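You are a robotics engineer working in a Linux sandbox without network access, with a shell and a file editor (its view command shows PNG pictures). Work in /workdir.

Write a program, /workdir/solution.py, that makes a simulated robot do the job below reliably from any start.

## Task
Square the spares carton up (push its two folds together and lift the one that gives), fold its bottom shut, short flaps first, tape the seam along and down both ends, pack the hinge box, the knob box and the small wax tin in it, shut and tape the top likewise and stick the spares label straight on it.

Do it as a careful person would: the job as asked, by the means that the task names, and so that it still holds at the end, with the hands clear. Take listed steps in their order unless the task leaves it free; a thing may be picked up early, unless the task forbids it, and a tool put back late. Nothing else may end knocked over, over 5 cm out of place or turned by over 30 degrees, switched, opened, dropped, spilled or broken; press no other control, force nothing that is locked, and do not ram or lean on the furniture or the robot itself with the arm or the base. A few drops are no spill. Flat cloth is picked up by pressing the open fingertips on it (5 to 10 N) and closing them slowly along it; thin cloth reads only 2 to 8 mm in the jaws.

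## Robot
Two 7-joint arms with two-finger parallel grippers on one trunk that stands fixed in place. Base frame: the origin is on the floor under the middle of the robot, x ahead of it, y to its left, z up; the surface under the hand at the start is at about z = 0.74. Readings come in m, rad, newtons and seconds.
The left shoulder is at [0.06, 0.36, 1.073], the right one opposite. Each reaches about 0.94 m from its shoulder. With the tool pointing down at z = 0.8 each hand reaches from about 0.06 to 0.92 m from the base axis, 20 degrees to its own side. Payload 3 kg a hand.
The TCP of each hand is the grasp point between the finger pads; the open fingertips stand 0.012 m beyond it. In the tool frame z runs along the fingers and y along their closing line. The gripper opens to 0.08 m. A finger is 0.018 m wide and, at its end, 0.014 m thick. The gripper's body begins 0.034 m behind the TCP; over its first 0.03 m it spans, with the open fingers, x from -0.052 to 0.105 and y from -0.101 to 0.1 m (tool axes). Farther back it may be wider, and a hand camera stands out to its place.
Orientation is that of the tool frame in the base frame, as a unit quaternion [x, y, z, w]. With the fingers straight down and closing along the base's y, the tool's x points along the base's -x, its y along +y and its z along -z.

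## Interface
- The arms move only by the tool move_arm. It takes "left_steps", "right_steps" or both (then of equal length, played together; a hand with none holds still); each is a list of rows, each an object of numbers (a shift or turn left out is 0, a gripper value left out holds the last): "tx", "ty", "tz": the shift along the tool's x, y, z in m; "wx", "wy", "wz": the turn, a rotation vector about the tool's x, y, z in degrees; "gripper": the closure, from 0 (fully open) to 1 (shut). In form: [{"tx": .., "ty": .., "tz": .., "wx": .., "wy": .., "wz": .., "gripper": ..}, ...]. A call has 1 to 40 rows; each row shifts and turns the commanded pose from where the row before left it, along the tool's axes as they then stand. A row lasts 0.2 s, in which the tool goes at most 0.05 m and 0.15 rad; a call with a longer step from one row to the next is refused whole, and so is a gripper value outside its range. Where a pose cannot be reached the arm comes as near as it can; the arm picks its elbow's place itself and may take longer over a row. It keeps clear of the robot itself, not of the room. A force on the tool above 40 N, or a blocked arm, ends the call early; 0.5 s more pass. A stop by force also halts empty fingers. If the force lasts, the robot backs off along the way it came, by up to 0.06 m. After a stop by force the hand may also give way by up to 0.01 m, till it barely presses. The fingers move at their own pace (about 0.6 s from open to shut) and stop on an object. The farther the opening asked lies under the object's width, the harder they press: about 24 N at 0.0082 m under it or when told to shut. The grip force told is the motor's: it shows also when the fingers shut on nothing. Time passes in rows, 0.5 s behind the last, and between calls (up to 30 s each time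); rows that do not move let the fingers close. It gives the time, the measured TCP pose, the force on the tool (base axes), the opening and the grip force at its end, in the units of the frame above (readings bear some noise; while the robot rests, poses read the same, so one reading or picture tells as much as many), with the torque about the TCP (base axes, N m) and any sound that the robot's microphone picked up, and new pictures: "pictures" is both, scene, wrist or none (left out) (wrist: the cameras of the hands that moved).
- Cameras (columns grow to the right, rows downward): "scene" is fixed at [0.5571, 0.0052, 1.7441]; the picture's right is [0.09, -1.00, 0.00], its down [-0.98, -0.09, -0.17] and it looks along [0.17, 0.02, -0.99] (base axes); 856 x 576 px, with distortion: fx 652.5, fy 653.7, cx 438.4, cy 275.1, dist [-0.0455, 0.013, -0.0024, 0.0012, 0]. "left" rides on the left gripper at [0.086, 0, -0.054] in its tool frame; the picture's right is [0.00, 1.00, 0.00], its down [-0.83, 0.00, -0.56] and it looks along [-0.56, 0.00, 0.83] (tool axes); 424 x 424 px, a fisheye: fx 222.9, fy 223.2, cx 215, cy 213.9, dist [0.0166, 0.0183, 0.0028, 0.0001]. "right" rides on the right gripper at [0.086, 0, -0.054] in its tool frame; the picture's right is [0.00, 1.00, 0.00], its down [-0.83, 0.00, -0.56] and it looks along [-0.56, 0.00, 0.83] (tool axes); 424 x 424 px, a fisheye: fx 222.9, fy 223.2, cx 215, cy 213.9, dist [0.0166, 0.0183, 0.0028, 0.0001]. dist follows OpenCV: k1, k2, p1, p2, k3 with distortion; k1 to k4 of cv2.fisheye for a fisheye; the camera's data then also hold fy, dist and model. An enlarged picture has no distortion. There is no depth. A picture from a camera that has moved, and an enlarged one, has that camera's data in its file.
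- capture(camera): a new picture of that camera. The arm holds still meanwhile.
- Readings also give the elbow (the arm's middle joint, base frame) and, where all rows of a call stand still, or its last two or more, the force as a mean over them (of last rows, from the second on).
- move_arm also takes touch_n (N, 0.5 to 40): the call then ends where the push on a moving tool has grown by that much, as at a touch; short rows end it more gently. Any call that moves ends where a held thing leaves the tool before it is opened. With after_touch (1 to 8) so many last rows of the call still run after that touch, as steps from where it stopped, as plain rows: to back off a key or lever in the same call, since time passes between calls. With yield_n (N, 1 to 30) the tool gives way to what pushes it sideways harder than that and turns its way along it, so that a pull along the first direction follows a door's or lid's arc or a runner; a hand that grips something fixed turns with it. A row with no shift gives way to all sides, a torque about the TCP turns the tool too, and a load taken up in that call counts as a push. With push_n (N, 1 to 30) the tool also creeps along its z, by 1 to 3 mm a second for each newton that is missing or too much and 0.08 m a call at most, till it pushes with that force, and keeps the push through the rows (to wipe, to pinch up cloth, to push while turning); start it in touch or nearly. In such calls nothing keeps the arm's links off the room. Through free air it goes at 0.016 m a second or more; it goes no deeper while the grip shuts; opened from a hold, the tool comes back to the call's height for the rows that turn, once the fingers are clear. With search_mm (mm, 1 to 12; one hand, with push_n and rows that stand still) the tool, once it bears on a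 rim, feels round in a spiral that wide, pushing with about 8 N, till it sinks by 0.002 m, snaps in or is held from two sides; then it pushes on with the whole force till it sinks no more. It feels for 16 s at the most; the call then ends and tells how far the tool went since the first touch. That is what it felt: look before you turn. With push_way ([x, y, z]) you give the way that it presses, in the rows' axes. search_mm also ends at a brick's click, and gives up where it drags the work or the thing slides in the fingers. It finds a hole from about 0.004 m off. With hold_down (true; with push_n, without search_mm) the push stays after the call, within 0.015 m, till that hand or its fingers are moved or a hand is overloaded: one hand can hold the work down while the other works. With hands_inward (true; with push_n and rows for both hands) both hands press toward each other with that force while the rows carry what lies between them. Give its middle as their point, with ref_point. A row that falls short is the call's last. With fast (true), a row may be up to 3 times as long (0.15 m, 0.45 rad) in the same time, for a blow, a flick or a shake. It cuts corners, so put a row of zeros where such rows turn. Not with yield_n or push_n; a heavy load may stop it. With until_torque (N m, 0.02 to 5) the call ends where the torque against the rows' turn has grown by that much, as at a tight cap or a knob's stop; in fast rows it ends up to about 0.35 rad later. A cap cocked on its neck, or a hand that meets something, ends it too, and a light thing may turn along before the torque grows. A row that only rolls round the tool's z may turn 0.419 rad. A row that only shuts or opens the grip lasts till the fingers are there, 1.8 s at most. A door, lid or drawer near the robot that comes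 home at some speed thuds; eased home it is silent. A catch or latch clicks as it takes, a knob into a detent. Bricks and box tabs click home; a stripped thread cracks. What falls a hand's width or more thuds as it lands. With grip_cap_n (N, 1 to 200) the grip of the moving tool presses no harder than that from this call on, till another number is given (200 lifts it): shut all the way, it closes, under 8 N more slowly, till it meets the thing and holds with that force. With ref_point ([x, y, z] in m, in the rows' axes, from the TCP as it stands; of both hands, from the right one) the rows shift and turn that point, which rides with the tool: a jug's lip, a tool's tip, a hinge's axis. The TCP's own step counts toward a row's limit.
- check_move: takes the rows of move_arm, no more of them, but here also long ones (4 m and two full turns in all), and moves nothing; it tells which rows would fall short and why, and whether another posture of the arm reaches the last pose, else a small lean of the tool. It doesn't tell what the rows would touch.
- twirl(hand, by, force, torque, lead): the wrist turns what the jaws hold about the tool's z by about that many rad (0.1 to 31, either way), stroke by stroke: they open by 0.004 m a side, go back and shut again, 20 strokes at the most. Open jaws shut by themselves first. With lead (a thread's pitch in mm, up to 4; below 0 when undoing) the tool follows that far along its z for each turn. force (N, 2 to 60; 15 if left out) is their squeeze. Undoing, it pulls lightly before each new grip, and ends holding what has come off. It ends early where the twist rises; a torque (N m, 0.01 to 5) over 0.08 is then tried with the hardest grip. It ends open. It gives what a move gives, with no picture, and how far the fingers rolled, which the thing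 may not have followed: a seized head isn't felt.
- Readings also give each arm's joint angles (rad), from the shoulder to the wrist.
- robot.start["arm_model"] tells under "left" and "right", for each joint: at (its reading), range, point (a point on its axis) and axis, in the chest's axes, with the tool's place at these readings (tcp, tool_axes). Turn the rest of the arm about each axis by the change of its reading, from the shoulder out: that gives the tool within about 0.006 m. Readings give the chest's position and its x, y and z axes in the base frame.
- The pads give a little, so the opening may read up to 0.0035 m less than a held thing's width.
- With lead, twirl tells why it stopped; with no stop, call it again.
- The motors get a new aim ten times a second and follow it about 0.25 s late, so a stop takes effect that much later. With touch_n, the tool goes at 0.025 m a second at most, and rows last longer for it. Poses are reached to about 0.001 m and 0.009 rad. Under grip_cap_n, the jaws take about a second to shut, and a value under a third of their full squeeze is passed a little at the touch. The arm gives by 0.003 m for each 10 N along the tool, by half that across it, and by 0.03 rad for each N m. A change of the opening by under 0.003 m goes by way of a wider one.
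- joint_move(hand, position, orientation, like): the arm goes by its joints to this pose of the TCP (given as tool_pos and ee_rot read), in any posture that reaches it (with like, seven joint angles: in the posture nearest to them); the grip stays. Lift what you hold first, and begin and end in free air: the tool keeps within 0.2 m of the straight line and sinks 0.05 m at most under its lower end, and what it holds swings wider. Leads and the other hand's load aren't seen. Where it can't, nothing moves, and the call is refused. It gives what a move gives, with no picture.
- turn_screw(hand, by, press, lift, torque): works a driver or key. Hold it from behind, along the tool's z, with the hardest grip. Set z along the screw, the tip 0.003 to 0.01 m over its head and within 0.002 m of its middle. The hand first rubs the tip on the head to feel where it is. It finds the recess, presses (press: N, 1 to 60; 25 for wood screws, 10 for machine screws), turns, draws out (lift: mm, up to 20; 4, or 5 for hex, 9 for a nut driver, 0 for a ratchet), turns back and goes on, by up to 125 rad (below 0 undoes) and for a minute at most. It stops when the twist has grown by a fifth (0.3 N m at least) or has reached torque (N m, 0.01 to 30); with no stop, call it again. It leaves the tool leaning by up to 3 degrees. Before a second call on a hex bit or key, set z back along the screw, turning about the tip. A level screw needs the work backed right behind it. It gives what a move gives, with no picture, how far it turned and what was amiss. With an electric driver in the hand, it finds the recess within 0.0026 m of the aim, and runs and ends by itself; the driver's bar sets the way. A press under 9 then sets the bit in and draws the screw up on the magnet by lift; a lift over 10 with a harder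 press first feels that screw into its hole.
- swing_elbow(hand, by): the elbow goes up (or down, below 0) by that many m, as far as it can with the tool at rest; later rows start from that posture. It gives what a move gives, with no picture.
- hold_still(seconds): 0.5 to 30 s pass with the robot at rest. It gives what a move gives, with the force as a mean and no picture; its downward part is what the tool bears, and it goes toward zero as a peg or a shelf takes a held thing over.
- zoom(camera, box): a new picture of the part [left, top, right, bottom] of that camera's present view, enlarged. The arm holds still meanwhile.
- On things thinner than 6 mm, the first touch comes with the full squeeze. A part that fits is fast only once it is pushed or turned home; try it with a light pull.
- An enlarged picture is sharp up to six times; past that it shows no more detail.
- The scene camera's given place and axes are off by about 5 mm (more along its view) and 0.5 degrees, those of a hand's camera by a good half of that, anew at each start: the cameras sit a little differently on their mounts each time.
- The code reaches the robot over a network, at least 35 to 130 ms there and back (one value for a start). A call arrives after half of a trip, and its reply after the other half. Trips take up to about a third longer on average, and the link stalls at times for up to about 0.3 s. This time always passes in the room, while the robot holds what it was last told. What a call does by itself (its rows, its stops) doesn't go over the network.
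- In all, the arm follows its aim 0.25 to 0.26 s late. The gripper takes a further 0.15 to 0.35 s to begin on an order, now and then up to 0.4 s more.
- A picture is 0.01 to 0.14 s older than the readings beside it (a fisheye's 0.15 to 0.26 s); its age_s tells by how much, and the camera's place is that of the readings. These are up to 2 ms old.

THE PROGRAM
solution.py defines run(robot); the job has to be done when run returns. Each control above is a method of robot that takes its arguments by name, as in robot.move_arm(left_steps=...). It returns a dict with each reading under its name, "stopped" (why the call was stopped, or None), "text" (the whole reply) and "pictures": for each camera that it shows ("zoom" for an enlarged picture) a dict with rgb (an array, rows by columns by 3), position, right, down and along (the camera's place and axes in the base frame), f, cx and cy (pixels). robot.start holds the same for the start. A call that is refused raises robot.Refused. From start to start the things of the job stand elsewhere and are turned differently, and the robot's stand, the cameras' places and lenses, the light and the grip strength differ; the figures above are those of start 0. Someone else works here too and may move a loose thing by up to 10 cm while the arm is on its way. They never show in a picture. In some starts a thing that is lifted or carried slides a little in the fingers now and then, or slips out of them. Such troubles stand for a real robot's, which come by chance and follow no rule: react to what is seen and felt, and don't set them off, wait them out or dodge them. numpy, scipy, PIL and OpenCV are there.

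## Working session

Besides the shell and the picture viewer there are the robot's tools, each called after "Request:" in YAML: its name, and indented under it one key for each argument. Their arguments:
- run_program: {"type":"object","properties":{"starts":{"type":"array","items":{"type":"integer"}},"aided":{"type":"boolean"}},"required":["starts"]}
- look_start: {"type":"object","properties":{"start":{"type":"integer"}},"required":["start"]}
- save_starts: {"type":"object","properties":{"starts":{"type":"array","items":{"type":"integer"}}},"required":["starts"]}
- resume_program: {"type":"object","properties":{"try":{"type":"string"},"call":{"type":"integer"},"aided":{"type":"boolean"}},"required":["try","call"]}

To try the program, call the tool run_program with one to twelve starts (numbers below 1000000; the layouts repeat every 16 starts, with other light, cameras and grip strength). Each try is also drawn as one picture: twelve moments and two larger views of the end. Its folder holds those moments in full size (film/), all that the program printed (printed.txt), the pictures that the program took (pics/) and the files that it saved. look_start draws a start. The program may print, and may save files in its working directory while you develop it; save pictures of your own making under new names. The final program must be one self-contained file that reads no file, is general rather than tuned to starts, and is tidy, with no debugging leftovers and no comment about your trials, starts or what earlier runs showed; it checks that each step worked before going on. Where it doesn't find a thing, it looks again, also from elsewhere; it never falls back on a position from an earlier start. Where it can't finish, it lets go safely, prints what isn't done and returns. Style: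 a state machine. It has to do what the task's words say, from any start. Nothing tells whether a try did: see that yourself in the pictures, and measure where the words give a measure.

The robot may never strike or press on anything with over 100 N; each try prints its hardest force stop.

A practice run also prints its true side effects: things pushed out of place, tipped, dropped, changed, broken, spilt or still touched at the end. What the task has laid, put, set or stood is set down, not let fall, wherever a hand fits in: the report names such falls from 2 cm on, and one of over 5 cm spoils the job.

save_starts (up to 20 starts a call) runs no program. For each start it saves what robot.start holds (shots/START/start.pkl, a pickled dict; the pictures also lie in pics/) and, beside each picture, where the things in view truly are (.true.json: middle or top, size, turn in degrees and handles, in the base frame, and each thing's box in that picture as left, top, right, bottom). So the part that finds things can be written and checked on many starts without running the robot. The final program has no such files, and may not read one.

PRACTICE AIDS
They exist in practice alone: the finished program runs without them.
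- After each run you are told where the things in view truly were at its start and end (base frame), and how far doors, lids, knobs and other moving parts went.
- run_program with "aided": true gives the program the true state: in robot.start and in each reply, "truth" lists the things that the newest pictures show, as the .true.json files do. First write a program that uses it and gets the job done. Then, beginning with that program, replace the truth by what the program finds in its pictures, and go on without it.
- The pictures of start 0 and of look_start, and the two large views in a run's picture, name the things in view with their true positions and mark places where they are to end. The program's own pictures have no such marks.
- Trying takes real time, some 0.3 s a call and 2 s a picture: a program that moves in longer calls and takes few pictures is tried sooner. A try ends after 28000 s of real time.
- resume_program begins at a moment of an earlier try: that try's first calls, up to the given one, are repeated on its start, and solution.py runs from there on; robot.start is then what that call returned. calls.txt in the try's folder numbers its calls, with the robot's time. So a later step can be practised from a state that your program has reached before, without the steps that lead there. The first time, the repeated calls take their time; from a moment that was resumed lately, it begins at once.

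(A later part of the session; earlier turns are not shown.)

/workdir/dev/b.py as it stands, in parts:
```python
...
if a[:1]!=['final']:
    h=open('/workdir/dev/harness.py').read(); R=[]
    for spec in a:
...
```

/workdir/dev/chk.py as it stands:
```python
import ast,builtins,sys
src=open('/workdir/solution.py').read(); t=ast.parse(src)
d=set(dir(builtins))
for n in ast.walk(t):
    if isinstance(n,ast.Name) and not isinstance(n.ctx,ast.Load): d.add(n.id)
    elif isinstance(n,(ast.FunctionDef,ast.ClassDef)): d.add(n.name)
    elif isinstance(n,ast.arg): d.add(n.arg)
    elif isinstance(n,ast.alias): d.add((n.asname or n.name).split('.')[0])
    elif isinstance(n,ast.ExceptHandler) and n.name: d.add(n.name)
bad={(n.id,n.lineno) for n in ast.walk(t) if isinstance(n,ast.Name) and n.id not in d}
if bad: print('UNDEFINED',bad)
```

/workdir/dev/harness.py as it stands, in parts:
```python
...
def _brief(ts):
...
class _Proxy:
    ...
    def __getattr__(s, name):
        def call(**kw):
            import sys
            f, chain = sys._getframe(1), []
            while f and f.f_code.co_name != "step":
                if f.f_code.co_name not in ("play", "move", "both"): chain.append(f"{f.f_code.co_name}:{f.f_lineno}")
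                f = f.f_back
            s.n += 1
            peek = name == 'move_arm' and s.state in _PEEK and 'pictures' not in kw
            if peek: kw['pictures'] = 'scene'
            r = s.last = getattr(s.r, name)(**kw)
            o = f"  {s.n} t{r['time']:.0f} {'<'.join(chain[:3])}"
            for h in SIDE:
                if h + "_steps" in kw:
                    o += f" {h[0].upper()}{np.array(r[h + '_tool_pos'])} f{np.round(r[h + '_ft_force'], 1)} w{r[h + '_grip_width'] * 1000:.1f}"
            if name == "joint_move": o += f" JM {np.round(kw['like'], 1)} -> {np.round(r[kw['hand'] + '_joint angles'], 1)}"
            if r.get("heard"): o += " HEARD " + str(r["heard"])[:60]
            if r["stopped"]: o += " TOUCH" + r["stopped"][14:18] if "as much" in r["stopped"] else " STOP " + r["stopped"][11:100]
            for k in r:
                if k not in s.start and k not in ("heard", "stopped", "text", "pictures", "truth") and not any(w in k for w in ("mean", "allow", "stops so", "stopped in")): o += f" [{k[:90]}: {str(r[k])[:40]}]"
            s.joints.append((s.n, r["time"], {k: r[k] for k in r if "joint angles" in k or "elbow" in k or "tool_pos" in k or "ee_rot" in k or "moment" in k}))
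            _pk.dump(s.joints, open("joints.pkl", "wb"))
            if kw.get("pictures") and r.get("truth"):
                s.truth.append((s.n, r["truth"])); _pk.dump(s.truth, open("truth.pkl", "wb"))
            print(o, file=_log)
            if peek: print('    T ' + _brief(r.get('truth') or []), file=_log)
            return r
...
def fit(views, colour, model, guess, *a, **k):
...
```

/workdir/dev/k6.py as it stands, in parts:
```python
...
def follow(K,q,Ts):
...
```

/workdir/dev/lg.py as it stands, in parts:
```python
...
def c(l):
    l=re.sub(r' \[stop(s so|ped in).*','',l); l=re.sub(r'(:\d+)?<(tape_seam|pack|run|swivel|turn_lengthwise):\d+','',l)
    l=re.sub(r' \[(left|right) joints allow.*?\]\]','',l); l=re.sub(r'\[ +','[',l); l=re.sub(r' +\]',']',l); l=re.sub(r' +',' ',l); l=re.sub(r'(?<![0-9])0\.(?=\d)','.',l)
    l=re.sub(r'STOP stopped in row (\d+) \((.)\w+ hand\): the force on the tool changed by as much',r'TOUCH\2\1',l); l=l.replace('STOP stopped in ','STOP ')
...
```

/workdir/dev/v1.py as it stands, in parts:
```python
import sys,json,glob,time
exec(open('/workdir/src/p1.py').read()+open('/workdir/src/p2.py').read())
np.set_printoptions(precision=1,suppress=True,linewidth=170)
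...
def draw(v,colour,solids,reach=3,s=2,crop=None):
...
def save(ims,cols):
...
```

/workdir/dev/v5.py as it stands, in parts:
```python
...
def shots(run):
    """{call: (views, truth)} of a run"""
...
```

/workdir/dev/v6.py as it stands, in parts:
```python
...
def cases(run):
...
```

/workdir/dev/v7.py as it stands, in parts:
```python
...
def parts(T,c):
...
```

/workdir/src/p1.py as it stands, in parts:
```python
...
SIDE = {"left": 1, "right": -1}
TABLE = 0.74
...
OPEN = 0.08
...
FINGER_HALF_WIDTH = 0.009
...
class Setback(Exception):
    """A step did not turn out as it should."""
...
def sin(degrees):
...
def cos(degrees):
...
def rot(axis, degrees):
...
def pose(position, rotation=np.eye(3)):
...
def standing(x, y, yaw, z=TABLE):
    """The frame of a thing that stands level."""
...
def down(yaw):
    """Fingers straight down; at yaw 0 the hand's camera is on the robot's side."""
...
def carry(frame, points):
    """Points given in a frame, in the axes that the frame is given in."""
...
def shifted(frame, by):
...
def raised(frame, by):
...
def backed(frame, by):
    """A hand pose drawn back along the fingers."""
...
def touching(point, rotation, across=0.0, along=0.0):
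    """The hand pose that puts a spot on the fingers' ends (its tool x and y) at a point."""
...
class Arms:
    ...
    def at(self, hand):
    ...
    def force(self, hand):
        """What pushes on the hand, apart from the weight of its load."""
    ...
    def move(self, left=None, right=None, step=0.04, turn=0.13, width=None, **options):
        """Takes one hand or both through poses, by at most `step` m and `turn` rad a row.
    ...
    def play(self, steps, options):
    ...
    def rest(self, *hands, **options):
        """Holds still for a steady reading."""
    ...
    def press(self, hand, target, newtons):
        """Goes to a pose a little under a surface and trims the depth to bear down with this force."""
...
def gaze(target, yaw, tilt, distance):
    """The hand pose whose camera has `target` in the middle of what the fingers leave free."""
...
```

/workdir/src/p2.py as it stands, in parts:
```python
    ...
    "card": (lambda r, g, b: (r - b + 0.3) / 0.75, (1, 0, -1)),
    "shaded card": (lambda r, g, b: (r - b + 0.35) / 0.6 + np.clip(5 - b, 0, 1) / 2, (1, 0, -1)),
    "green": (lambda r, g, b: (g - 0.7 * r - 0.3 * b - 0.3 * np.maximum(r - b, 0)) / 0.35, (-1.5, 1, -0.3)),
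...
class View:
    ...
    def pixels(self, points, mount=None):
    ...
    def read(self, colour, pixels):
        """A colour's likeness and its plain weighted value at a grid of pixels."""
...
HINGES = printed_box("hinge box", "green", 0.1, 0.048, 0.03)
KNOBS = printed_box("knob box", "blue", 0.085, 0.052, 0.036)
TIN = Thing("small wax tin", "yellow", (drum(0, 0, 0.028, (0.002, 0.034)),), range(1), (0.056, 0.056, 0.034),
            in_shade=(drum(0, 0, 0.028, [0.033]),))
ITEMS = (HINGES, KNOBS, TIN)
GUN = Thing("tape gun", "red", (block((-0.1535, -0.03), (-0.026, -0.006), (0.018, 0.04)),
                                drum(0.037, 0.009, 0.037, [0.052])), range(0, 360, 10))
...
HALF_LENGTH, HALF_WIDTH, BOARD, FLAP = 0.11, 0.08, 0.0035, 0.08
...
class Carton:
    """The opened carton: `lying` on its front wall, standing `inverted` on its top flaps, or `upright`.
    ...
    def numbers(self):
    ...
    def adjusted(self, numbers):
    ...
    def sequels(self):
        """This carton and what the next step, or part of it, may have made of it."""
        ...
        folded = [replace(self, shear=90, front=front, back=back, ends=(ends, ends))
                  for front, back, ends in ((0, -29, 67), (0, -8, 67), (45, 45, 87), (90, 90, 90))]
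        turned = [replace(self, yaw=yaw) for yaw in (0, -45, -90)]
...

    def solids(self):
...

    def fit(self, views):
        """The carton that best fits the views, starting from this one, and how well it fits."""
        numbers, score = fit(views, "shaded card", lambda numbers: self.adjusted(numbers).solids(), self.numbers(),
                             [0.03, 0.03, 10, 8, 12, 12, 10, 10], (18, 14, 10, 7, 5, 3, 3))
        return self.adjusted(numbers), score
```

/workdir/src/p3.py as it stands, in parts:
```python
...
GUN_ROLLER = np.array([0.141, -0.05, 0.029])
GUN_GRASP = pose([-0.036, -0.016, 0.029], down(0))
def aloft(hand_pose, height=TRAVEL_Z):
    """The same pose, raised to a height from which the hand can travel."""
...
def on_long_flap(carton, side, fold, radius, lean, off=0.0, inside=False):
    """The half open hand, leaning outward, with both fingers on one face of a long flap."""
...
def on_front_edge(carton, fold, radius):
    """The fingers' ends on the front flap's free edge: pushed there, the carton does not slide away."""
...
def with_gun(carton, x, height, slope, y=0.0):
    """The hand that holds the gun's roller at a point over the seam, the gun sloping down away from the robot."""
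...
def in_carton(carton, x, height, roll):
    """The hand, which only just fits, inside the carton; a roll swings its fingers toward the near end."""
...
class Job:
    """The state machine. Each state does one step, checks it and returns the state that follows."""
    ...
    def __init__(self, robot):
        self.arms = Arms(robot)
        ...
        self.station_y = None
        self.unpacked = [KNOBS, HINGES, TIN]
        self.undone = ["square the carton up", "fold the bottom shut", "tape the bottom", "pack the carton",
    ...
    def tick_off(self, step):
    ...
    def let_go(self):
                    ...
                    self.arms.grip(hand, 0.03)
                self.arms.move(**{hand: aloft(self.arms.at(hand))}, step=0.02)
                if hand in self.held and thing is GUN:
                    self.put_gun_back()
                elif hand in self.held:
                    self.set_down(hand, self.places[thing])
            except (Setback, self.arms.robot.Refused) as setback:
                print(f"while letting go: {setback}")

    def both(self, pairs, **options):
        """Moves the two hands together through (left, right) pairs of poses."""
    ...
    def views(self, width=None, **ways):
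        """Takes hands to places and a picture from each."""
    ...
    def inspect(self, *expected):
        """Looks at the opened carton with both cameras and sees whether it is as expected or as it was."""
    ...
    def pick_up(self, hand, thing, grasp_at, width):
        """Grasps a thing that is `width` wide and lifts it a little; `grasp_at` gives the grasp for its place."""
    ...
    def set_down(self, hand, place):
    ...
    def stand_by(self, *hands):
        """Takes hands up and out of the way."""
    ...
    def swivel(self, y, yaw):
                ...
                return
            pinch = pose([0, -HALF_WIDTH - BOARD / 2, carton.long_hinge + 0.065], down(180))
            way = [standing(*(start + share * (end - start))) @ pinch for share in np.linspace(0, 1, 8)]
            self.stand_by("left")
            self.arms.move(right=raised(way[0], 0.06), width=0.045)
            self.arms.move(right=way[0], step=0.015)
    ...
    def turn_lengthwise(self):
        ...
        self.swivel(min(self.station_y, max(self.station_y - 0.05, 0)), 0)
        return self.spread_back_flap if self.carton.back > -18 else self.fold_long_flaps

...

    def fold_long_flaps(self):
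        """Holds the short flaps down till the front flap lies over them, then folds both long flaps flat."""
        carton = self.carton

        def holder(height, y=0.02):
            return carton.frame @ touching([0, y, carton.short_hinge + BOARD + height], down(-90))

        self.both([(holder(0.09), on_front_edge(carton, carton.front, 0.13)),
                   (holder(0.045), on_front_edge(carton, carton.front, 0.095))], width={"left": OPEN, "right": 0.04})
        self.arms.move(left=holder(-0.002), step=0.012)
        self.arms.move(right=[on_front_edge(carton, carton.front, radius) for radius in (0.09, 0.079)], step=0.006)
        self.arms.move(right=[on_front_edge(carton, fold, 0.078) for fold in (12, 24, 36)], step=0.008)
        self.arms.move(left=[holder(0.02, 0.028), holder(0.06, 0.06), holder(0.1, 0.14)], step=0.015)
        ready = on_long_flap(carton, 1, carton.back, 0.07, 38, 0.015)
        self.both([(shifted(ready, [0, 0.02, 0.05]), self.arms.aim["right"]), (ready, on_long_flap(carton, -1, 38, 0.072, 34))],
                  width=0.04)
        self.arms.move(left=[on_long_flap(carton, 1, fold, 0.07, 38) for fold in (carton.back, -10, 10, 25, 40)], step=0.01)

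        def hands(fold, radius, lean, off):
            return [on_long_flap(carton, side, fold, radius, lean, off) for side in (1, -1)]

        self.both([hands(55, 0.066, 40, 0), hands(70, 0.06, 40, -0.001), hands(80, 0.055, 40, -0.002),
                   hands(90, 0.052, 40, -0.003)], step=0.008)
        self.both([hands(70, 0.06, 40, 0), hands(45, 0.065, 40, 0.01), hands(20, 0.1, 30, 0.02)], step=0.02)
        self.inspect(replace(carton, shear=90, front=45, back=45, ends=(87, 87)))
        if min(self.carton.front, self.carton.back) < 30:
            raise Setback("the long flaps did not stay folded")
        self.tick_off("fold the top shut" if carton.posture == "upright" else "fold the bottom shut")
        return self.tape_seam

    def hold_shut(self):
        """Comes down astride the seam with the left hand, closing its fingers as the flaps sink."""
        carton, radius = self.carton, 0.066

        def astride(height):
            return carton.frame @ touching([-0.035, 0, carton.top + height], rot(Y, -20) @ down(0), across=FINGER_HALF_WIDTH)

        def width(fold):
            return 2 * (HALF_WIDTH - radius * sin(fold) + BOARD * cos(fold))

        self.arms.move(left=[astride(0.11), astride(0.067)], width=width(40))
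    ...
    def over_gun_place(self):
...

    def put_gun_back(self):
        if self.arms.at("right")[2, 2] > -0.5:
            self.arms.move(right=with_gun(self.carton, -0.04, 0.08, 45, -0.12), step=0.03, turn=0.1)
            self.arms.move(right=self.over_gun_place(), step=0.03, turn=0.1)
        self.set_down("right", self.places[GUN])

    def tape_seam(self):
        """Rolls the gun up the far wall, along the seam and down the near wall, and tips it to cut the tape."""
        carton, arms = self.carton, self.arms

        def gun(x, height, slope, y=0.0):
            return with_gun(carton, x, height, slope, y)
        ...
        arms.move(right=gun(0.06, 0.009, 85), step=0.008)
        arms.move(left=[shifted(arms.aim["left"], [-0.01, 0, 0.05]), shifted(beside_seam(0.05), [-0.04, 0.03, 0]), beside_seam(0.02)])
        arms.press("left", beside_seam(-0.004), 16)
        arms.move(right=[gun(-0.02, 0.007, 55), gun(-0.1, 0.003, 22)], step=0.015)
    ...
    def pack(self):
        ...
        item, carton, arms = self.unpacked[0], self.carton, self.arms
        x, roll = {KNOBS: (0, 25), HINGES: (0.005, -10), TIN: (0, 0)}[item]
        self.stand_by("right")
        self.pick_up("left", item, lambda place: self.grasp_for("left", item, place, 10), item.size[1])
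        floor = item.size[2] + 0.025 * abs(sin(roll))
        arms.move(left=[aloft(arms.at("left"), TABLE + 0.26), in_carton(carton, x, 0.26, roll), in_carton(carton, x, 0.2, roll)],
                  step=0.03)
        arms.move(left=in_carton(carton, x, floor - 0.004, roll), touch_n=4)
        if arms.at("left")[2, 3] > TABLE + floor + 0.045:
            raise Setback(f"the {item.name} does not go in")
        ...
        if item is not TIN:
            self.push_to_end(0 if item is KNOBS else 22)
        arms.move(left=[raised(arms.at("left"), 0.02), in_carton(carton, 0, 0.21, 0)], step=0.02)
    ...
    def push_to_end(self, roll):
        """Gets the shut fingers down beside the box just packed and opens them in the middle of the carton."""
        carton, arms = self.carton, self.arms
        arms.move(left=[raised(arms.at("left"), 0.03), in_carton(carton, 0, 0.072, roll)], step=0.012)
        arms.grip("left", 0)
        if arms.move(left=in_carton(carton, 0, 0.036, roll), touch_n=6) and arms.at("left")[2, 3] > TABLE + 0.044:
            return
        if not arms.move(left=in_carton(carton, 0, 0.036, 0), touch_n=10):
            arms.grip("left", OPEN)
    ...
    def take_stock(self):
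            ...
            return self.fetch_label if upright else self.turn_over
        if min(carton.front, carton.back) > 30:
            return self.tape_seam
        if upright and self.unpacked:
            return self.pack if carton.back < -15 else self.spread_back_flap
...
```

```bash
cd /workdir/dev; cat > v8.py <<'E'
from v7 import *
ims=[]
for run,k in (('036_start200',79),):
  for n,c,V,T in cases(run):
    if n==k:
        t=replace(c,y=c.y-.003,front=-2.1,back=-30.4,ends=(66,64.5),shear=86.6)
        ims+=[draw(v,'shaded card',t.solids(),7,3,640) for v in V]
save(ims,2)
E
python3 v8.py
```

```text
(no output)
```

View /workdir/pics/m.png

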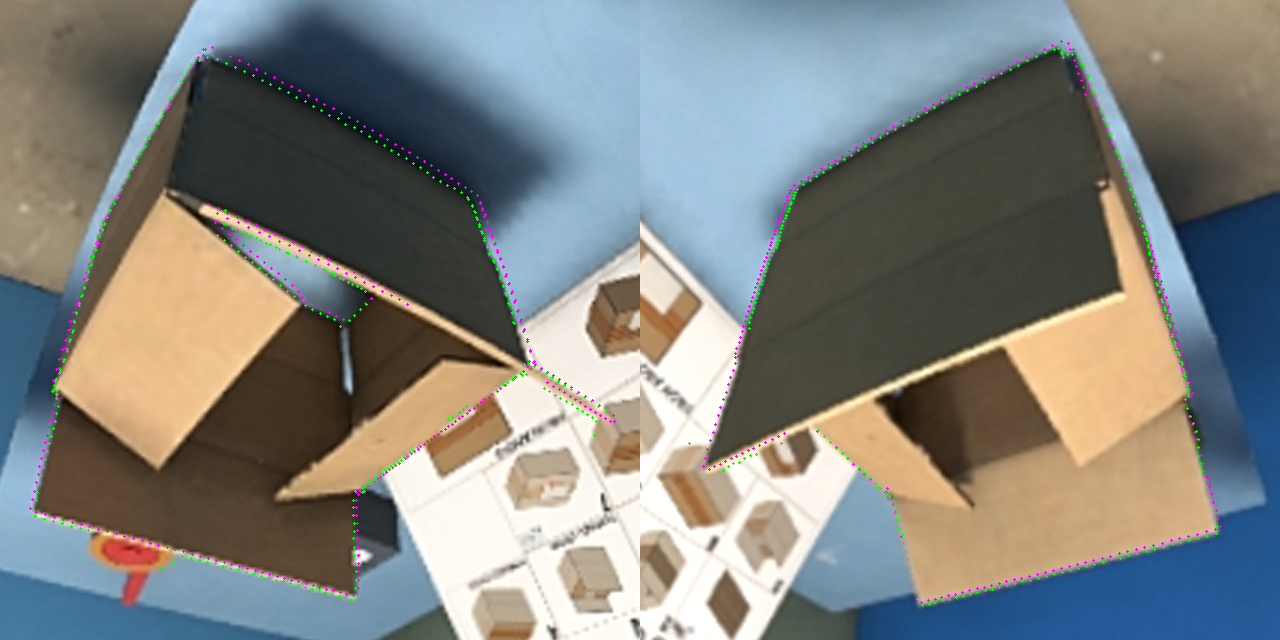

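```bash
cd /workdir/dev; cat > v8.py <<'E'
from v7 import *
ims=[]
for run,k in (('036_start200',79),('036_start208',101)):
  for n,c,V,T in cases(run):
    if n==k:
        t=replace(c,y=c.y-.003,front=-2.1,back=-30.4,ends=(66,64.5),shear=86.6)
        f,s=t.fit(V); print(np.array(c.numbers()),np.array(f.numbers()),(f.y-c.y)*1000,s)
        ims+=[draw(v,'shaded card',c.solids(),3,3,640) for v in V[:1]]
save(ims,2)
E
python3 v8.py
```

```text
[  0.6  -0.   -0.1  86.3  -9.2 -26.7  56.9  67.2] [  0.6  -0.   -0.1  86.3  -9.2 -26.7  56.9  64.7] -0.008076345973911936 0.6870109546165885
[  0.6   0.   -0.1  86.3  -8.5 -26.5  58.5  67.8] [  0.6   0.   -0.1  86.3  -8.4 -26.6  58.6  65.1] -0.07602240716751002 0.7873015873015873
```

View /workdir/pics/m.png

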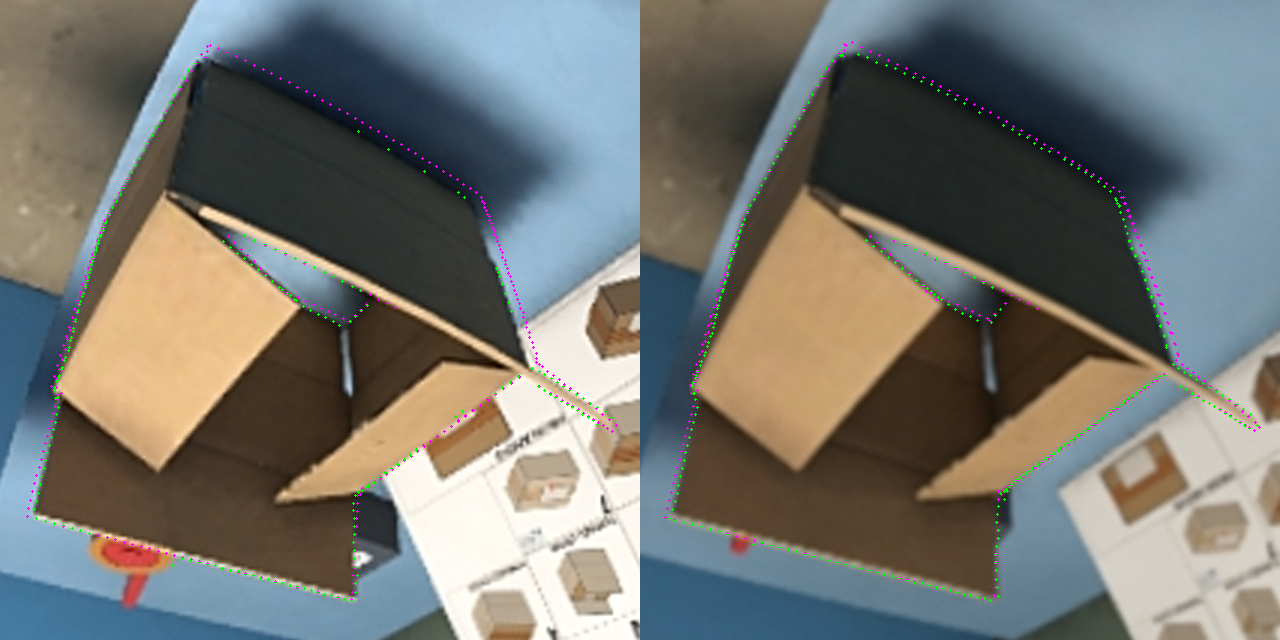

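```bash
cd /workdir; for r in 036_start200 036_start205 036_start208 036_start213; do echo == $r; python3 dev/lg.py $r 0 999 | grep -E "^[0-9]+ t[0-9]+ (tape_seam:(117[2-9]|118[0-2]))" | cut -c1-110 | sed 's/tape_seam//;s/\[hardest.*//' ; done
```

```text
== 036_start200
135 t329 :1172 R[.389 -.026 1.024] f[-.1 -.5 .5] w22.4 HEARD rip, rip, rip, rip
136 t333 :1173 R[.369 -.024 .999] f[-6. -.5 -2.7] w21.7 HEARD rip
137 t335 :1175 R[.369 -.024 .966] f[-5.5 1.3 -2.9] w21.7 HEARD rip
138 t338 :1178 R[.407 -.027 1.009] f[-3.5 0. -4.2] w21.7
139 t340 :1178 R[.432 -.028 1.026] f[-4.2 .9 -3.] w21.7 HEARD snap
140 t342 :1181 R[.393 -.026 1.026] f[.4 .8 -3.6] w21.7
141 t343 :1182 L[.644 .062 1.031] f[-.9 1.1 0.] w31.0 R[.407 -.026 1.148] f[-.6 .4 -4.2] w21.7
== 036_start205
127 t308 :1172 R[.39 -.054 1.024] f[-1.3 -.1 1.3] w22.6 HEARD rip, rip, rip, rip
128 t312 :1173 R[.37 -.054 1.001] f[-5.1 .1 -3.8] w21.9 HEARD rip
129 t314 :1175 R[.371 -.054 .968] f[-6.1 .3 -3.4] w21.9 HEARD rip
130 t317 :1178 R[.408 -.055 1.01] f[-2.4 .3 -4.1] w22.0
131 t318 :1178 R[.434 -.055 1.028] f[-4.9 .6 -3.6] w22.0 HEARD snap
132 t320 :1181 R[.394 -.054 1.028] f[-.4 .5 -4.4] w22.0
133 t322 :1182 L[.645 .044 1.032] f[-.9 .3 -.3] w31.0 R[.41 -.054 1.148] f[.1 -.1 -4.] w22.0
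== 036_start208
166 t381 :1172 R[.391 .042 1.026] f[-.9 -.9 1.9] w22.4 HEARD rip, rip, rip, rip, rip
167 t386 :1173 R[.371 .043 1.002] f[-4.8 .9 -3.9] w22.0 HEARD rip
168 t388 :1175 R[.37 .042 .968] f[-4. -.3 -4.8] w22.0 HEARD rip
169 t390 :1178 R[.409 .042 1.01] f[-1.7 .4 -3.9] w22.2
170 t392 :1178 R[.434 .043 1.028] f[-4.5 -1.2 -2.9] w22.3 HEARD snap
171 t394 :1181 R[.394 .042 1.028] f[0. .2 -4.7] w22.2
172 t395 :1182 L[.643 .141 1.032] f[-1.1 -.4 .6] w31.1 R[.409 .044 1.149] f[-.7 .2 -3.9] w22.2
307 t740 :1172 R[.388 .04 .949] f[.6 -.3 -1.2] w22.2 HEARD rip, rip, rip, rip 
308 t744 :1173 R[.366 .039 .926] f[-4.8 -.4 -3.7] w22.1 HEARD rip 
309 t746 :1175 R[.367 .039 .892] f[-4.6 .4 -3.9] w21.9 HEARD rip, snap, rip 
310 t749 :1178 R[.404 .038 .934] f[-2.3 -.7 -3.7] w22.1 
311 t750 :1178 R[.43 .039 .952] f[-2.8 1. -4.1] w22.1 HEARD snap 
312 t752 :1181 R[.391 .039 .952] f[1.4 .3 -4.6] w22.1 
313 t754 :1182 L[.639 .139 .953] f[-.4 -.6 -.1] w31.1 R[.407 .04 1.07] f[.7 .7 -4.3] w21.8 
== 036_start213
136 t324 :1172 R[.391 .008 1.024] f[-.4 .5 0.] w22.0 HEARD rip, rip, rip, rip
137 t328 :1173 R[.369 .007 1.] f[-5. -.6 -3.4] w21.8 HEARD rip
138 t330 :1175 R[.37 .007 .966] f[-4.9 .3 -3.8] w21.8 HEARD rip
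139 t332 :1178 R[.407 .006 1.009] f[-4.5 0. -4.3] w21.8
140 t334 :1178 R[.432 .007 1.026] f[-4.5 .1 -4.4] w21.8 HEARD snap
141 t336 :1181 R[.394 .007 1.027] f[-.8 -.1 -4.5] w21.8
142 t338 :1182 L[.643 .103 1.031] f[-.3 -.7 .5] w31.5 R[.409 .004 1.148] f[.2 .4 -4.6] w21.8
300 t729 :1172 R[.39 .002 .945] f[.9 -.1 2.5] w22.5 HEARD rip, rip, rip, rip
301 t733 :1173 R[.367 .001 .92] f[-5.3 .6 -4.1] w22.0 HEARD rip
302 t735 :1175 R[.367 .002 .887] f[-5.8 .9 -4.1] w22.0 HEARD rip, snap, rip
303 t737 :1178 R[.405 .002 .929] f[-3.1 -.6 -4.6] w22.0
304 t739 :1178 R[.431 .002 .947] f[-6.3 -.3 -2.5] w22.0 HEARD snap
305 t741 :1181 R[.391 .002 .947] f[0. 1. -4.5] w22.0
306 t743 :1182 L[.642 .102 .952] f[.3 -.5 -.4] w30.8 R[.408 .001 1.068] f[.1 -.5 -3.4] w22.1
```

```bash
cd /workdir/dev; cat > v9.py <<'E'
from v7 import *
ims=[]
for run,k in (('036_start200',149),('036_start208',181),('036_start208',322),('036_start213',315)):
    S=shots(run); n=max(j for j in S if j<=k); V=S[n][0]
    for r in map(ast.literal_eval,open(f'/workdir/runs/{run}/states.txt')):
        if r[0]>=k:
            c=dict((a[1],b) for a,b in r[2][1])['carton']; c=Carton(c[1],0,0,0).adjusted(c[2]); break
    for v in V[:1]:
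        p=v.pixels(carry(c.frame,[[0,0,c.top]]))[0].astype(int)
        ims.append(cv2.resize(v.picture['rgb'][max(p[1]-90,0):max(p[1]-90,0)+180,p[0]-105:p[0]+105],None,fx=3,fy=3,interpolation=cv2.INTER_CUBIC))
save(ims,2)
E
python3 v9.py
```

```text
(no output)
```

View /workdir/pics/m.png

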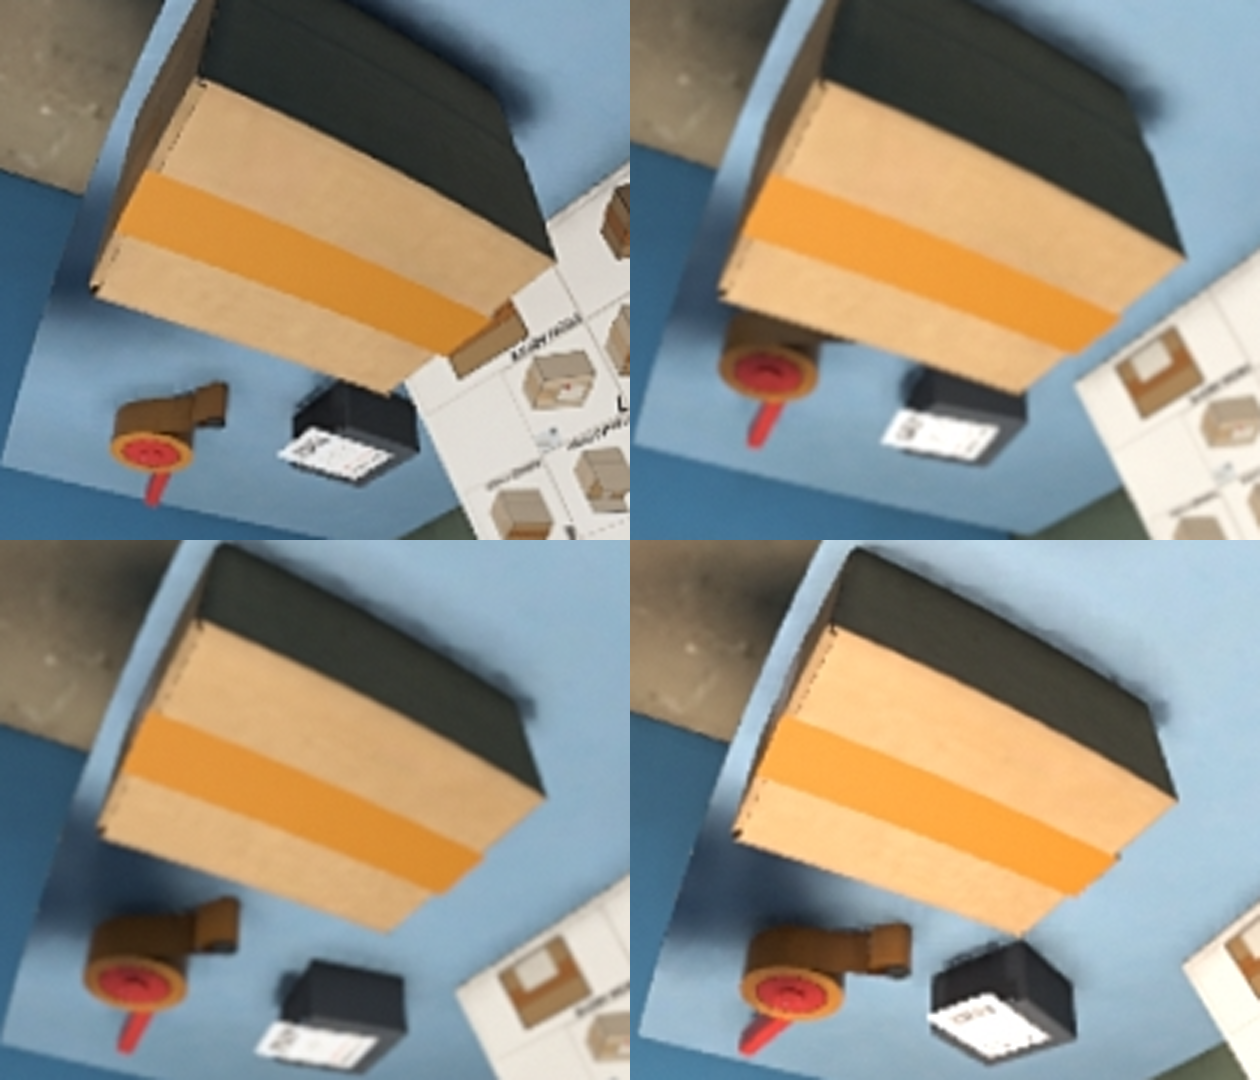

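```bash
cd /workdir/dev; sed -i "s/for run,k in .*/for run,k in (('036_start213',151),('036_start205',142)):/" v9.py; python3 v9.py; python3 lg.py 036_start213 131 136
```

```text
131 t310 tape_seam:1169 R[.72 -.001 1.112] f[.7 0. -2.4] w21.9
132 t314 tape_seam:1170 L[.642 .064 .958] f[.1 -.5 -.5] w31.4 HEARD snap, rip
133 t316 press L[.644 .062 .939] f[-2.1 .9 8.7] w31.4
134 t317 rest<press L[.644 .062 .939] f[-2. 1.1 9.6] w31.4
135 t318 press L[.644 .062 .939] f[-3.2 .5 15.] w31.4
136 t324 tape_seam:1172 R[.391 .008 1.024] f[-.4 .5 0.] w22.0 HEARD rip, rip, rip, rip
```

View /workdir/pics/m.png

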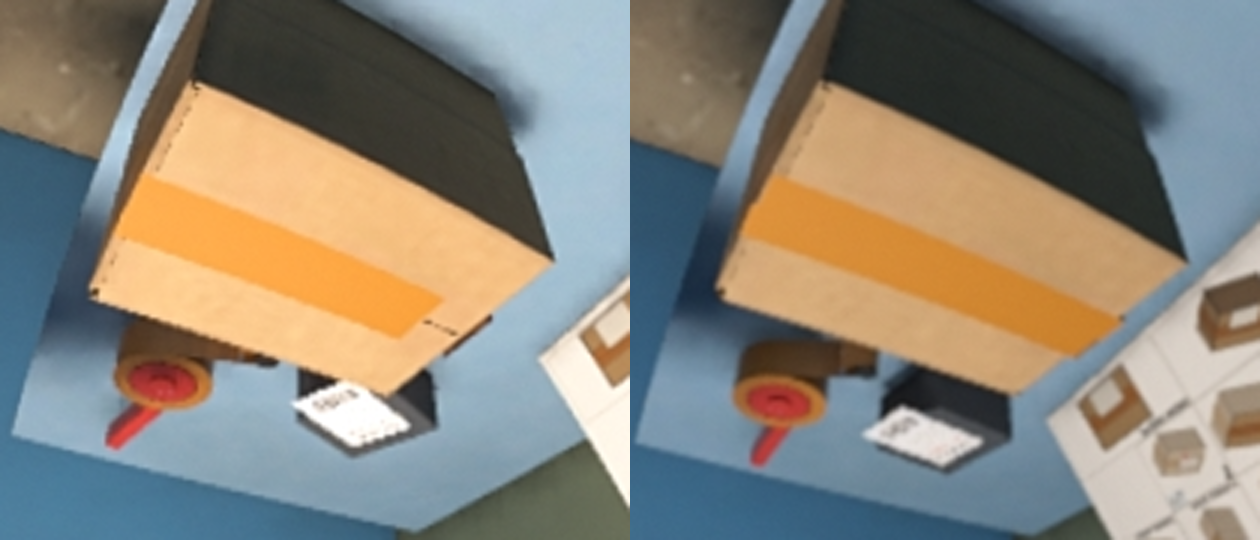

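```bash
cd /workdir
python3 - <<'E'
import re
p='/workdir/src/p2.py'; s=open(p).read()
old=s[s.index('    def fit(self, views):\n        """The carton that best'):]
new='''    def fit(self, views):
        """The carton that best fits the views, starting from this one, and how well it fits.

        The views tell little about an upright front flap, so one that has not been folded is taken as straight.
        """
        front, slack = (-1, 0.5) if abs(self.front) < 10 else (self.front, 12)
        numbers, score = fit(views, "shaded card", lambda numbers: self.adjusted(numbers).solids(),
                             replace(self, front=front).numbers(), [0.03, 0.03, 10, 8, slack, 12, 10, 10],
                             (18, 14, 10, 7, 5, 3, 3))
        return self.adjusted(numbers), score
'''
s=s.replace(old,new+'\n')
s=s.replace("((0, -29, 67), (0, -8, 67), (45, 45, 87), (90, 90, 90))]","((0, -29, 67), (0, -8, 67), (25, -15, 80), (45, 45, 87), (90, 90, 90))]")
open(p,'w').write(s)
E
cd dev; cat > v8.py <<'E'
from v7 import *
for run in sys.argv[1:]:
  st={r[0]:r[1] for r in map(ast.literal_eval,open(f'/workdir/runs/{run}/states.txt'))}
  for n,c,V,T in cases(run):
    if st[n] not in('fold_long_flaps',): continue
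    c,s=replace(c,y=c.y+.004,front=-2).fit(V); P=parts(T,c)
    print(run[-3:],n,'%.2f'%s,f'shear {c.shear:.1f}/{T.get("left wall",{}).get("now")} front {c.front:.1f}/{P["F"][0]} hinge {1000*(P["F"][1]+.08175):.1f} edge {1000*(P["F"][2]+.08175-.08*sin(c.front)):.1f} back {c.back:.1f}/{P["B"][0]}',np.round(c.ends))
E
python3 v8.py $(cd ../runs; ls -d 036*)
```

```text
200 79 0.65 shear 86.3/86.6 front -1.0/-2.1 hinge -3.2 edge -4.6 back -26.7/-30.4 [56. 67.]
200 240 0.78 shear 89.3/89.6 front -1.1/-0.1 hinge -0.3 edge 1.0 back -25.6/-28.6 [66. 68.]
205 89 0.78 shear 85.9/86.2 front -1.0/-2.8 hinge -1.4 edge -3.9 back -28.0/-29.2 [60. 66.]
208 101 0.75 shear 86.3/86.4 front -1.1/-2.5 hinge -1.5 edge -3.5 back -26.8/-29.2 [58. 69.]
208 129 0.76 shear 88.3/88.5 front -1.2/2.8 hinge -0.6 edge 5.0 back -29.7/-32.1 [59. 70.]
208 270 0.75 shear 90.0/None front -1.0/0.1 hinge -1.2 edge 0.3 back -25.7/-28.9 [66. 69.]
209 102 0.77 shear 86.7/86.5 front -1.3/-2.2 hinge -3.1 edge -4.4 back -26.7/-28.4 [58. 68.]
209 129 0.75 shear 86.1/86.5 front -1.1/-2.2 hinge -1.2 edge -2.7 back -31.8/-31.1 [62. 69.]
213 99 0.78 shear 86.1/86.6 front -1.1/-2.4 hinge 0.0 edge -1.8 back -29.5/-29.9 [66. 68.]
219 66 0.83 shear 85.6/86.2 front -1.1/-2.7 hinge 0.9 edge -1.4 back -29.2/-29.2 [63. 67.]
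```

```bash
cd /workdir; sed -i 's/front, slack = (-1, 0.5)/front, slack = (-2.5, 0.5)/' src/p2.py
python3 - <<'E'
p='/workdir/src/p3.py'; s=open(p).read()
def cut(a,b):
    i=s.index(a); return s[i:s.index(b,i)]
# long flaps
s=s.replace(cut('    def fold_long_flaps(self):','    def hold_shut(self):'),'''    def fold_long_flaps(self):
        """Holds the short flaps down till the front flap lies over them, then brings the back flap in."""
        carton, arms = self.carton, self.arms

        def holder(height, y=0.02):
            return carton.frame @ touching([0, y, carton.short_hinge + BOARD + height], down(-90))

        def edge(*folds, radius=0.078):
            return [on_front_edge(carton, max(fold, carton.front), radius) for fold in folds]

        self.both([(holder(0.09), *edge(-90, radius=0.13)), (holder(0.045), *edge(-90, radius=0.095))],
                  width={"left": OPEN, "right": 0.04})
        arms.move(right=edge(-90, radius=0.09) + edge(-90), step=0.006)
        arms.move(left=holder(-0.002), step=0.012)
        arms.move(right=edge(12, 24, 36), step=0.008)
        arms.move(left=[holder(0.02, 0.028), holder(0.06, 0.06), holder(0.1, 0.14)], step=0.015)
        ready = on_long_flap(carton, 1, carton.back, 0.07, 38, 0.015)
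        self.both([(shifted(ready, [0, 0.02, 0.05]), *edge(46)), (shifted(ready, [0, 0.01, 0.025]), *edge(56)),
                   (ready, on_long_flap(carton, -1, 58, 0.066, 38))], width=0.04, step=0.025)
        arms.rest("right")
        if arms.force("right")[2] < 1.5:
            raise Setback("the fingers slid off the front flap")
        if arms.move(left=[on_long_flap(carton, 1, fold, 0.068, 38) for fold in (carton.back, -10, 10, 25, 40, 55)], touch_n=18):
            raise Setback("the back flap is jammed")
        return self.crease_long_flaps()

    def crease_long_flaps(self):
        """With a hand on each long flap, folds them flat and lets them spring back part of the way."""
        carton = self.carton

        def hands(fold, radius, lean, off):
            return [on_long_flap(carton, side, fold, radius, lean, off) for side in (1, -1)]

        self.both([hands(58, 0.066, 40, 0), hands(70, 0.06, 40, -0.001), hands(80, 0.055, 40, -0.002),
                   hands(90, 0.052, 40, -0.003)], step=0.008)
        self.both([hands(70, 0.06, 40, 0), hands(45, 0.065, 40, 0.01), hands(20, 0.1, 30, 0.02)], step=0.02)
        self.inspect(replace(carton, shear=90, front=45, back=45, ends=(87, 87)))
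        if min(self.carton.front, self.carton.back) < 36:
            raise Setback("the long flaps did not stay folded")
        self.tick_off("fold the top shut" if carton.posture == "upright" else "fold the bottom shut")
        return self.tape_seam

    def refold_long_flaps(self):
        """Takes up two long flaps that already lie part of the way over the short ones."""
        carton = self.carton

        def hands(off):
            return [on_long_flap(carton, side, fold, 0.066, 40, off) for side, fold in ((1, carton.back), (-1, carton.front))]

        self.both([[raised(hand, 0.05) for hand in hands(0.02)], hands(0.012)], width=0.04)
        self.both([hands(0)], step=0.008)
        return self.crease_long_flaps()

''')
s=s.replace('''        if min(carton.front, carton.back) > 30:
            return self.tape_seam
''','''        if min(carton.front, carton.back) > 18:
            return self.tape_seam if min(carton.front, carton.back) > 36 else self.refold_long_flaps
''')
s=s.replace('''            pinch = pose([0, -HALF_WIDTH - BOARD / 2, carton.long_hinge + 0.065], down(180))
''','''            hinge = pose([0, -HALF_WIDTH - BOARD / 2, carton.long_hinge], rot(X, -max(carton.front, 0)))
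            pinch = hinge @ pose([0, 0, 0.065], down(180))
''').replace('self.arms.move(right=raised(way[0], 0.06), width=0.045)','self.arms.move(right=backed(way[0], 0.06), width=0.045)')
# gun return
s=s.replace(cut('    def put_gun_back(self):','    def tape_seam(self):'),'''    def put_gun_back(self):
        """Lifts the gun clear of the carton, if it is at work there, and lays it where it was."""
        hand = self.arms.at("right")
        if hand[2, 2] > -0.5:
            x, _, height = carry(np.linalg.inv(self.carton.frame) @ hand @ np.linalg.inv(GUN_GRASP), GUN_ROLLER)
            self.arms.move(right=[raised(hand, max(self.carton.top + 0.055 - height, 0)),
                                  with_gun(self.carton, max(x, -0.04), 0.07, 45, -0.16)], step=0.03, turn=0.1)
            self.arms.move(right=self.over_gun_place(), step=0.03, turn=0.1)
        self.set_down("right", self.places[GUN])

''')
s=s.replace('''                self.arms.move(**{hand: aloft(self.arms.at(hand))}, step=0.02)
                if hand in self.held and thing is GUN:
                    self.put_gun_back()
                elif hand in self.held:
                    self.set_down(hand, self.places[thing])
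''','''                if hand in self.held and thing is GUN:
                    self.stand_by("left")
                    self.put_gun_back()
                self.arms.move(**{hand: aloft(self.arms.at(hand))}, step=0.02)
                if hand in self.held:
                    self.set_down(hand, self.places[thing])
''')
s=s.replace('''        arms.move(left=[shifted(arms.aim["left"], [-0.01, 0, 0.05]), shifted(beside_seam(0.05), [-0.04, 0.03, 0]), beside_seam(0.02)])
''','''        lifted = shifted(arms.aim["left"], [-0.01, 0, 0.05])
        arms.move(left=[lifted, pose(lifted[:3, 3] + [-0.02, 0.04, 0], down(-45)), shifted(beside_seam(0.05), [-0.04, 0.03, 0]),
                        beside_seam(0.02)])
''')
# packing
s=s.replace("self.unpacked = [KNOBS, HINGES, TIN]","self.unpacked = list(ITEMS)")
s=s.replace(cut('        x, roll = {KNOBS','        self.stand_by("right")'),'''        x, roll, lowest = {HINGES: (0, 25, 0.036), KNOBS: (0.005, -7, 0.046), TIN: (0.003, 3, 0.03)}[item]
''')
s=s.replace("        floor = item.size[2] + 0.025 * abs(sin(roll))\n","")
s=s.replace("in_carton(carton, x, floor - 0.004, roll)","in_carton(carton, x, lowest, roll)").replace("TABLE + floor + 0.045","TABLE + lowest + 0.05")
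s=s.replace("self.push_to_end(0 if item is KNOBS else 22)","self.push_to_end(0 if item is HINGES else 24)")
s=s.replace("in_carton(carton, 0, 0.072, roll)","in_carton(carton, 0, 0.078, roll)").replace("0, 0.036, roll), touch_n=6) and arms.at(\"left\")[2, 3] > TABLE + 0.044","0, 0.04, roll), touch_n=6) and arms.at(\"left\")[2, 3] > TABLE + 0.048").replace("in_carton(carton, 0, 0.036, 0)","in_carton(carton, 0, 0.04, 0)")
open(p,'w').write(s)
h=open('/workdir/dev/harness.py').read()
h=h.replace("""            if name == "joint_move":""","""            for h in SIDE:
                if len(kw.get(h + "_steps", [])) == 1 and r[h + "_grip_force"] > 5: o += f" g{r[h + '_grip_force']:.0f}"
            if name == "joint_move":""")
open('/workdir/dev/harness.py','w').write(h)
E
cat > dev/x2.py <<'E'

_WATCH = ["red tape gun"]
Job.TRIES = 2


def ends_look(self):
    c = self.carton
    self.views(left=[aloft(self.arms.at("left")), gaze(carry(c.frame, [0.113, 0, c.top - 0.03]), -125, 45, 0.22)],
               right=[aloft(self.arms.at("right")), gaze(carry(c.frame, [-0.113, 0, c.top - 0.03]), 40, 45, 0.24)])


def tape_seam(self):
    carton, arms = self.carton, self.arms
    def gun(x, height, slope, y=0.0): return with_gun(carton, x, height, slope, y)
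    def beside_seam(height): return carton.frame @ touching([0, 0.06, carton.top + height], rot(X, -42) @ down(-90), across=FINGER_HALF_WIDTH)
    def go(*a, step=0.004, peek=False):
        arms.move(right=gun(*a), step=step)
        heard = arms.reply.get("heard") or ""
        arms.play({"right_steps": [{}] * 4}, dict(pictures="scene") if peek else {})
        R = carry(np.linalg.inv(carton.frame) @ arms.at("right") @ np.linalg.inv(GUN_GRASP), GUN_ROLLER) - [0, 0, carton.top]
        print(f"  P {a} at {np.round(R * 1000, 1)} F{np.round(arms.force('right'), 1)} w{arms.width('right') * 1000:.1f} g{arms.reply['right_grip_force']:.0f} {heard} | {arms.reply.get('heard') or ''}",
              _brief(arms.reply.get("truth") or []) if peek else "", file=_log)
    self.hold_shut()
    self.pick_up("right", GUN, lambda place: standing(*place) @ GUN_GRASP, 0.022)
    arms.move(right=[aloft(arms.at("right"), 0.97), self.over_gun_place(), gun(0.145, 0.06, 45, -0.2), gun(0.145, 0.04, 92)], step=0.03, turn=0.1)
    arms.move(right=gun(0.138, -0.053, 92), step=0.02)
    arms.sounds = ""
    go(0.135, -0.053, 92, peek=True)
    for wall in (0.127, 0.125, 0.123, 0.121, 0.119, 0.116): go(wall, -0.053, 92, step=0.002, peek=wall == 0.116)
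    for h in (-0.045, -0.03, -0.015, -0.001): go(wall, h, 92)
    for a in (30, 60, 90): go(round(wall - 0.008 + 0.008 * cos(a), 4), round(-0.001 + 0.008 * sin(a), 4), 92)
    go(0.1, 0.007, 92); go(0.08, 0.007, 88); go(0.06, 0.007, 85, peek=True)
    lifted = shifted(arms.aim["left"], [-0.01, 0, 0.05])
    arms.move(left=[lifted, pose(lifted[:3, 3] + [-0.02, 0.04, 0], down(-45)), shifted(beside_seam(0.05), [-0.04, 0.03, 0]), beside_seam(0.02)])
    arms.press("left", beside_seam(-0.004), 16)
    go(-0.02, 0.005, 55, step=0.015); go(-0.1, 0.002, 22, step=0.015)
    for x, h in ((-0.112, 0.002), (-0.12, 0), (-0.124, -0.007), (-0.121, -0.016), (-0.117, -0.02)): go(x, h, 22, step=0.003)
    go(-0.117, -0.035, 22); go(-0.117, -0.053, 22, peek=True)
    arms.sounds = ""
    for slope in (32, 40, 50, 56, 62, 70):
        go(-0.118 - 0.00045 * max(slope - 50, 0), -0.053, slope, step=0.008)
        if "snap" in arms.sounds and slope >= 50: break
    arms.move(right=gun(-0.16, -0.053, slope), step=0.008)
    arms.move(right=gun(-0.16, 0.06, 55), left=shifted(arms.aim["left"], [0, 0.04, 0.1]))
    self.put_gun_back()
    self.inspect(replace(carton, front=90, back=90, ends=(90, 90)))
    ends_look(self)
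    return None
Job.tape_seam = tape_seam
E
python3 dev/b.py peek=fold_long_flaps extra=x2.py
```

```text
(no output)
```

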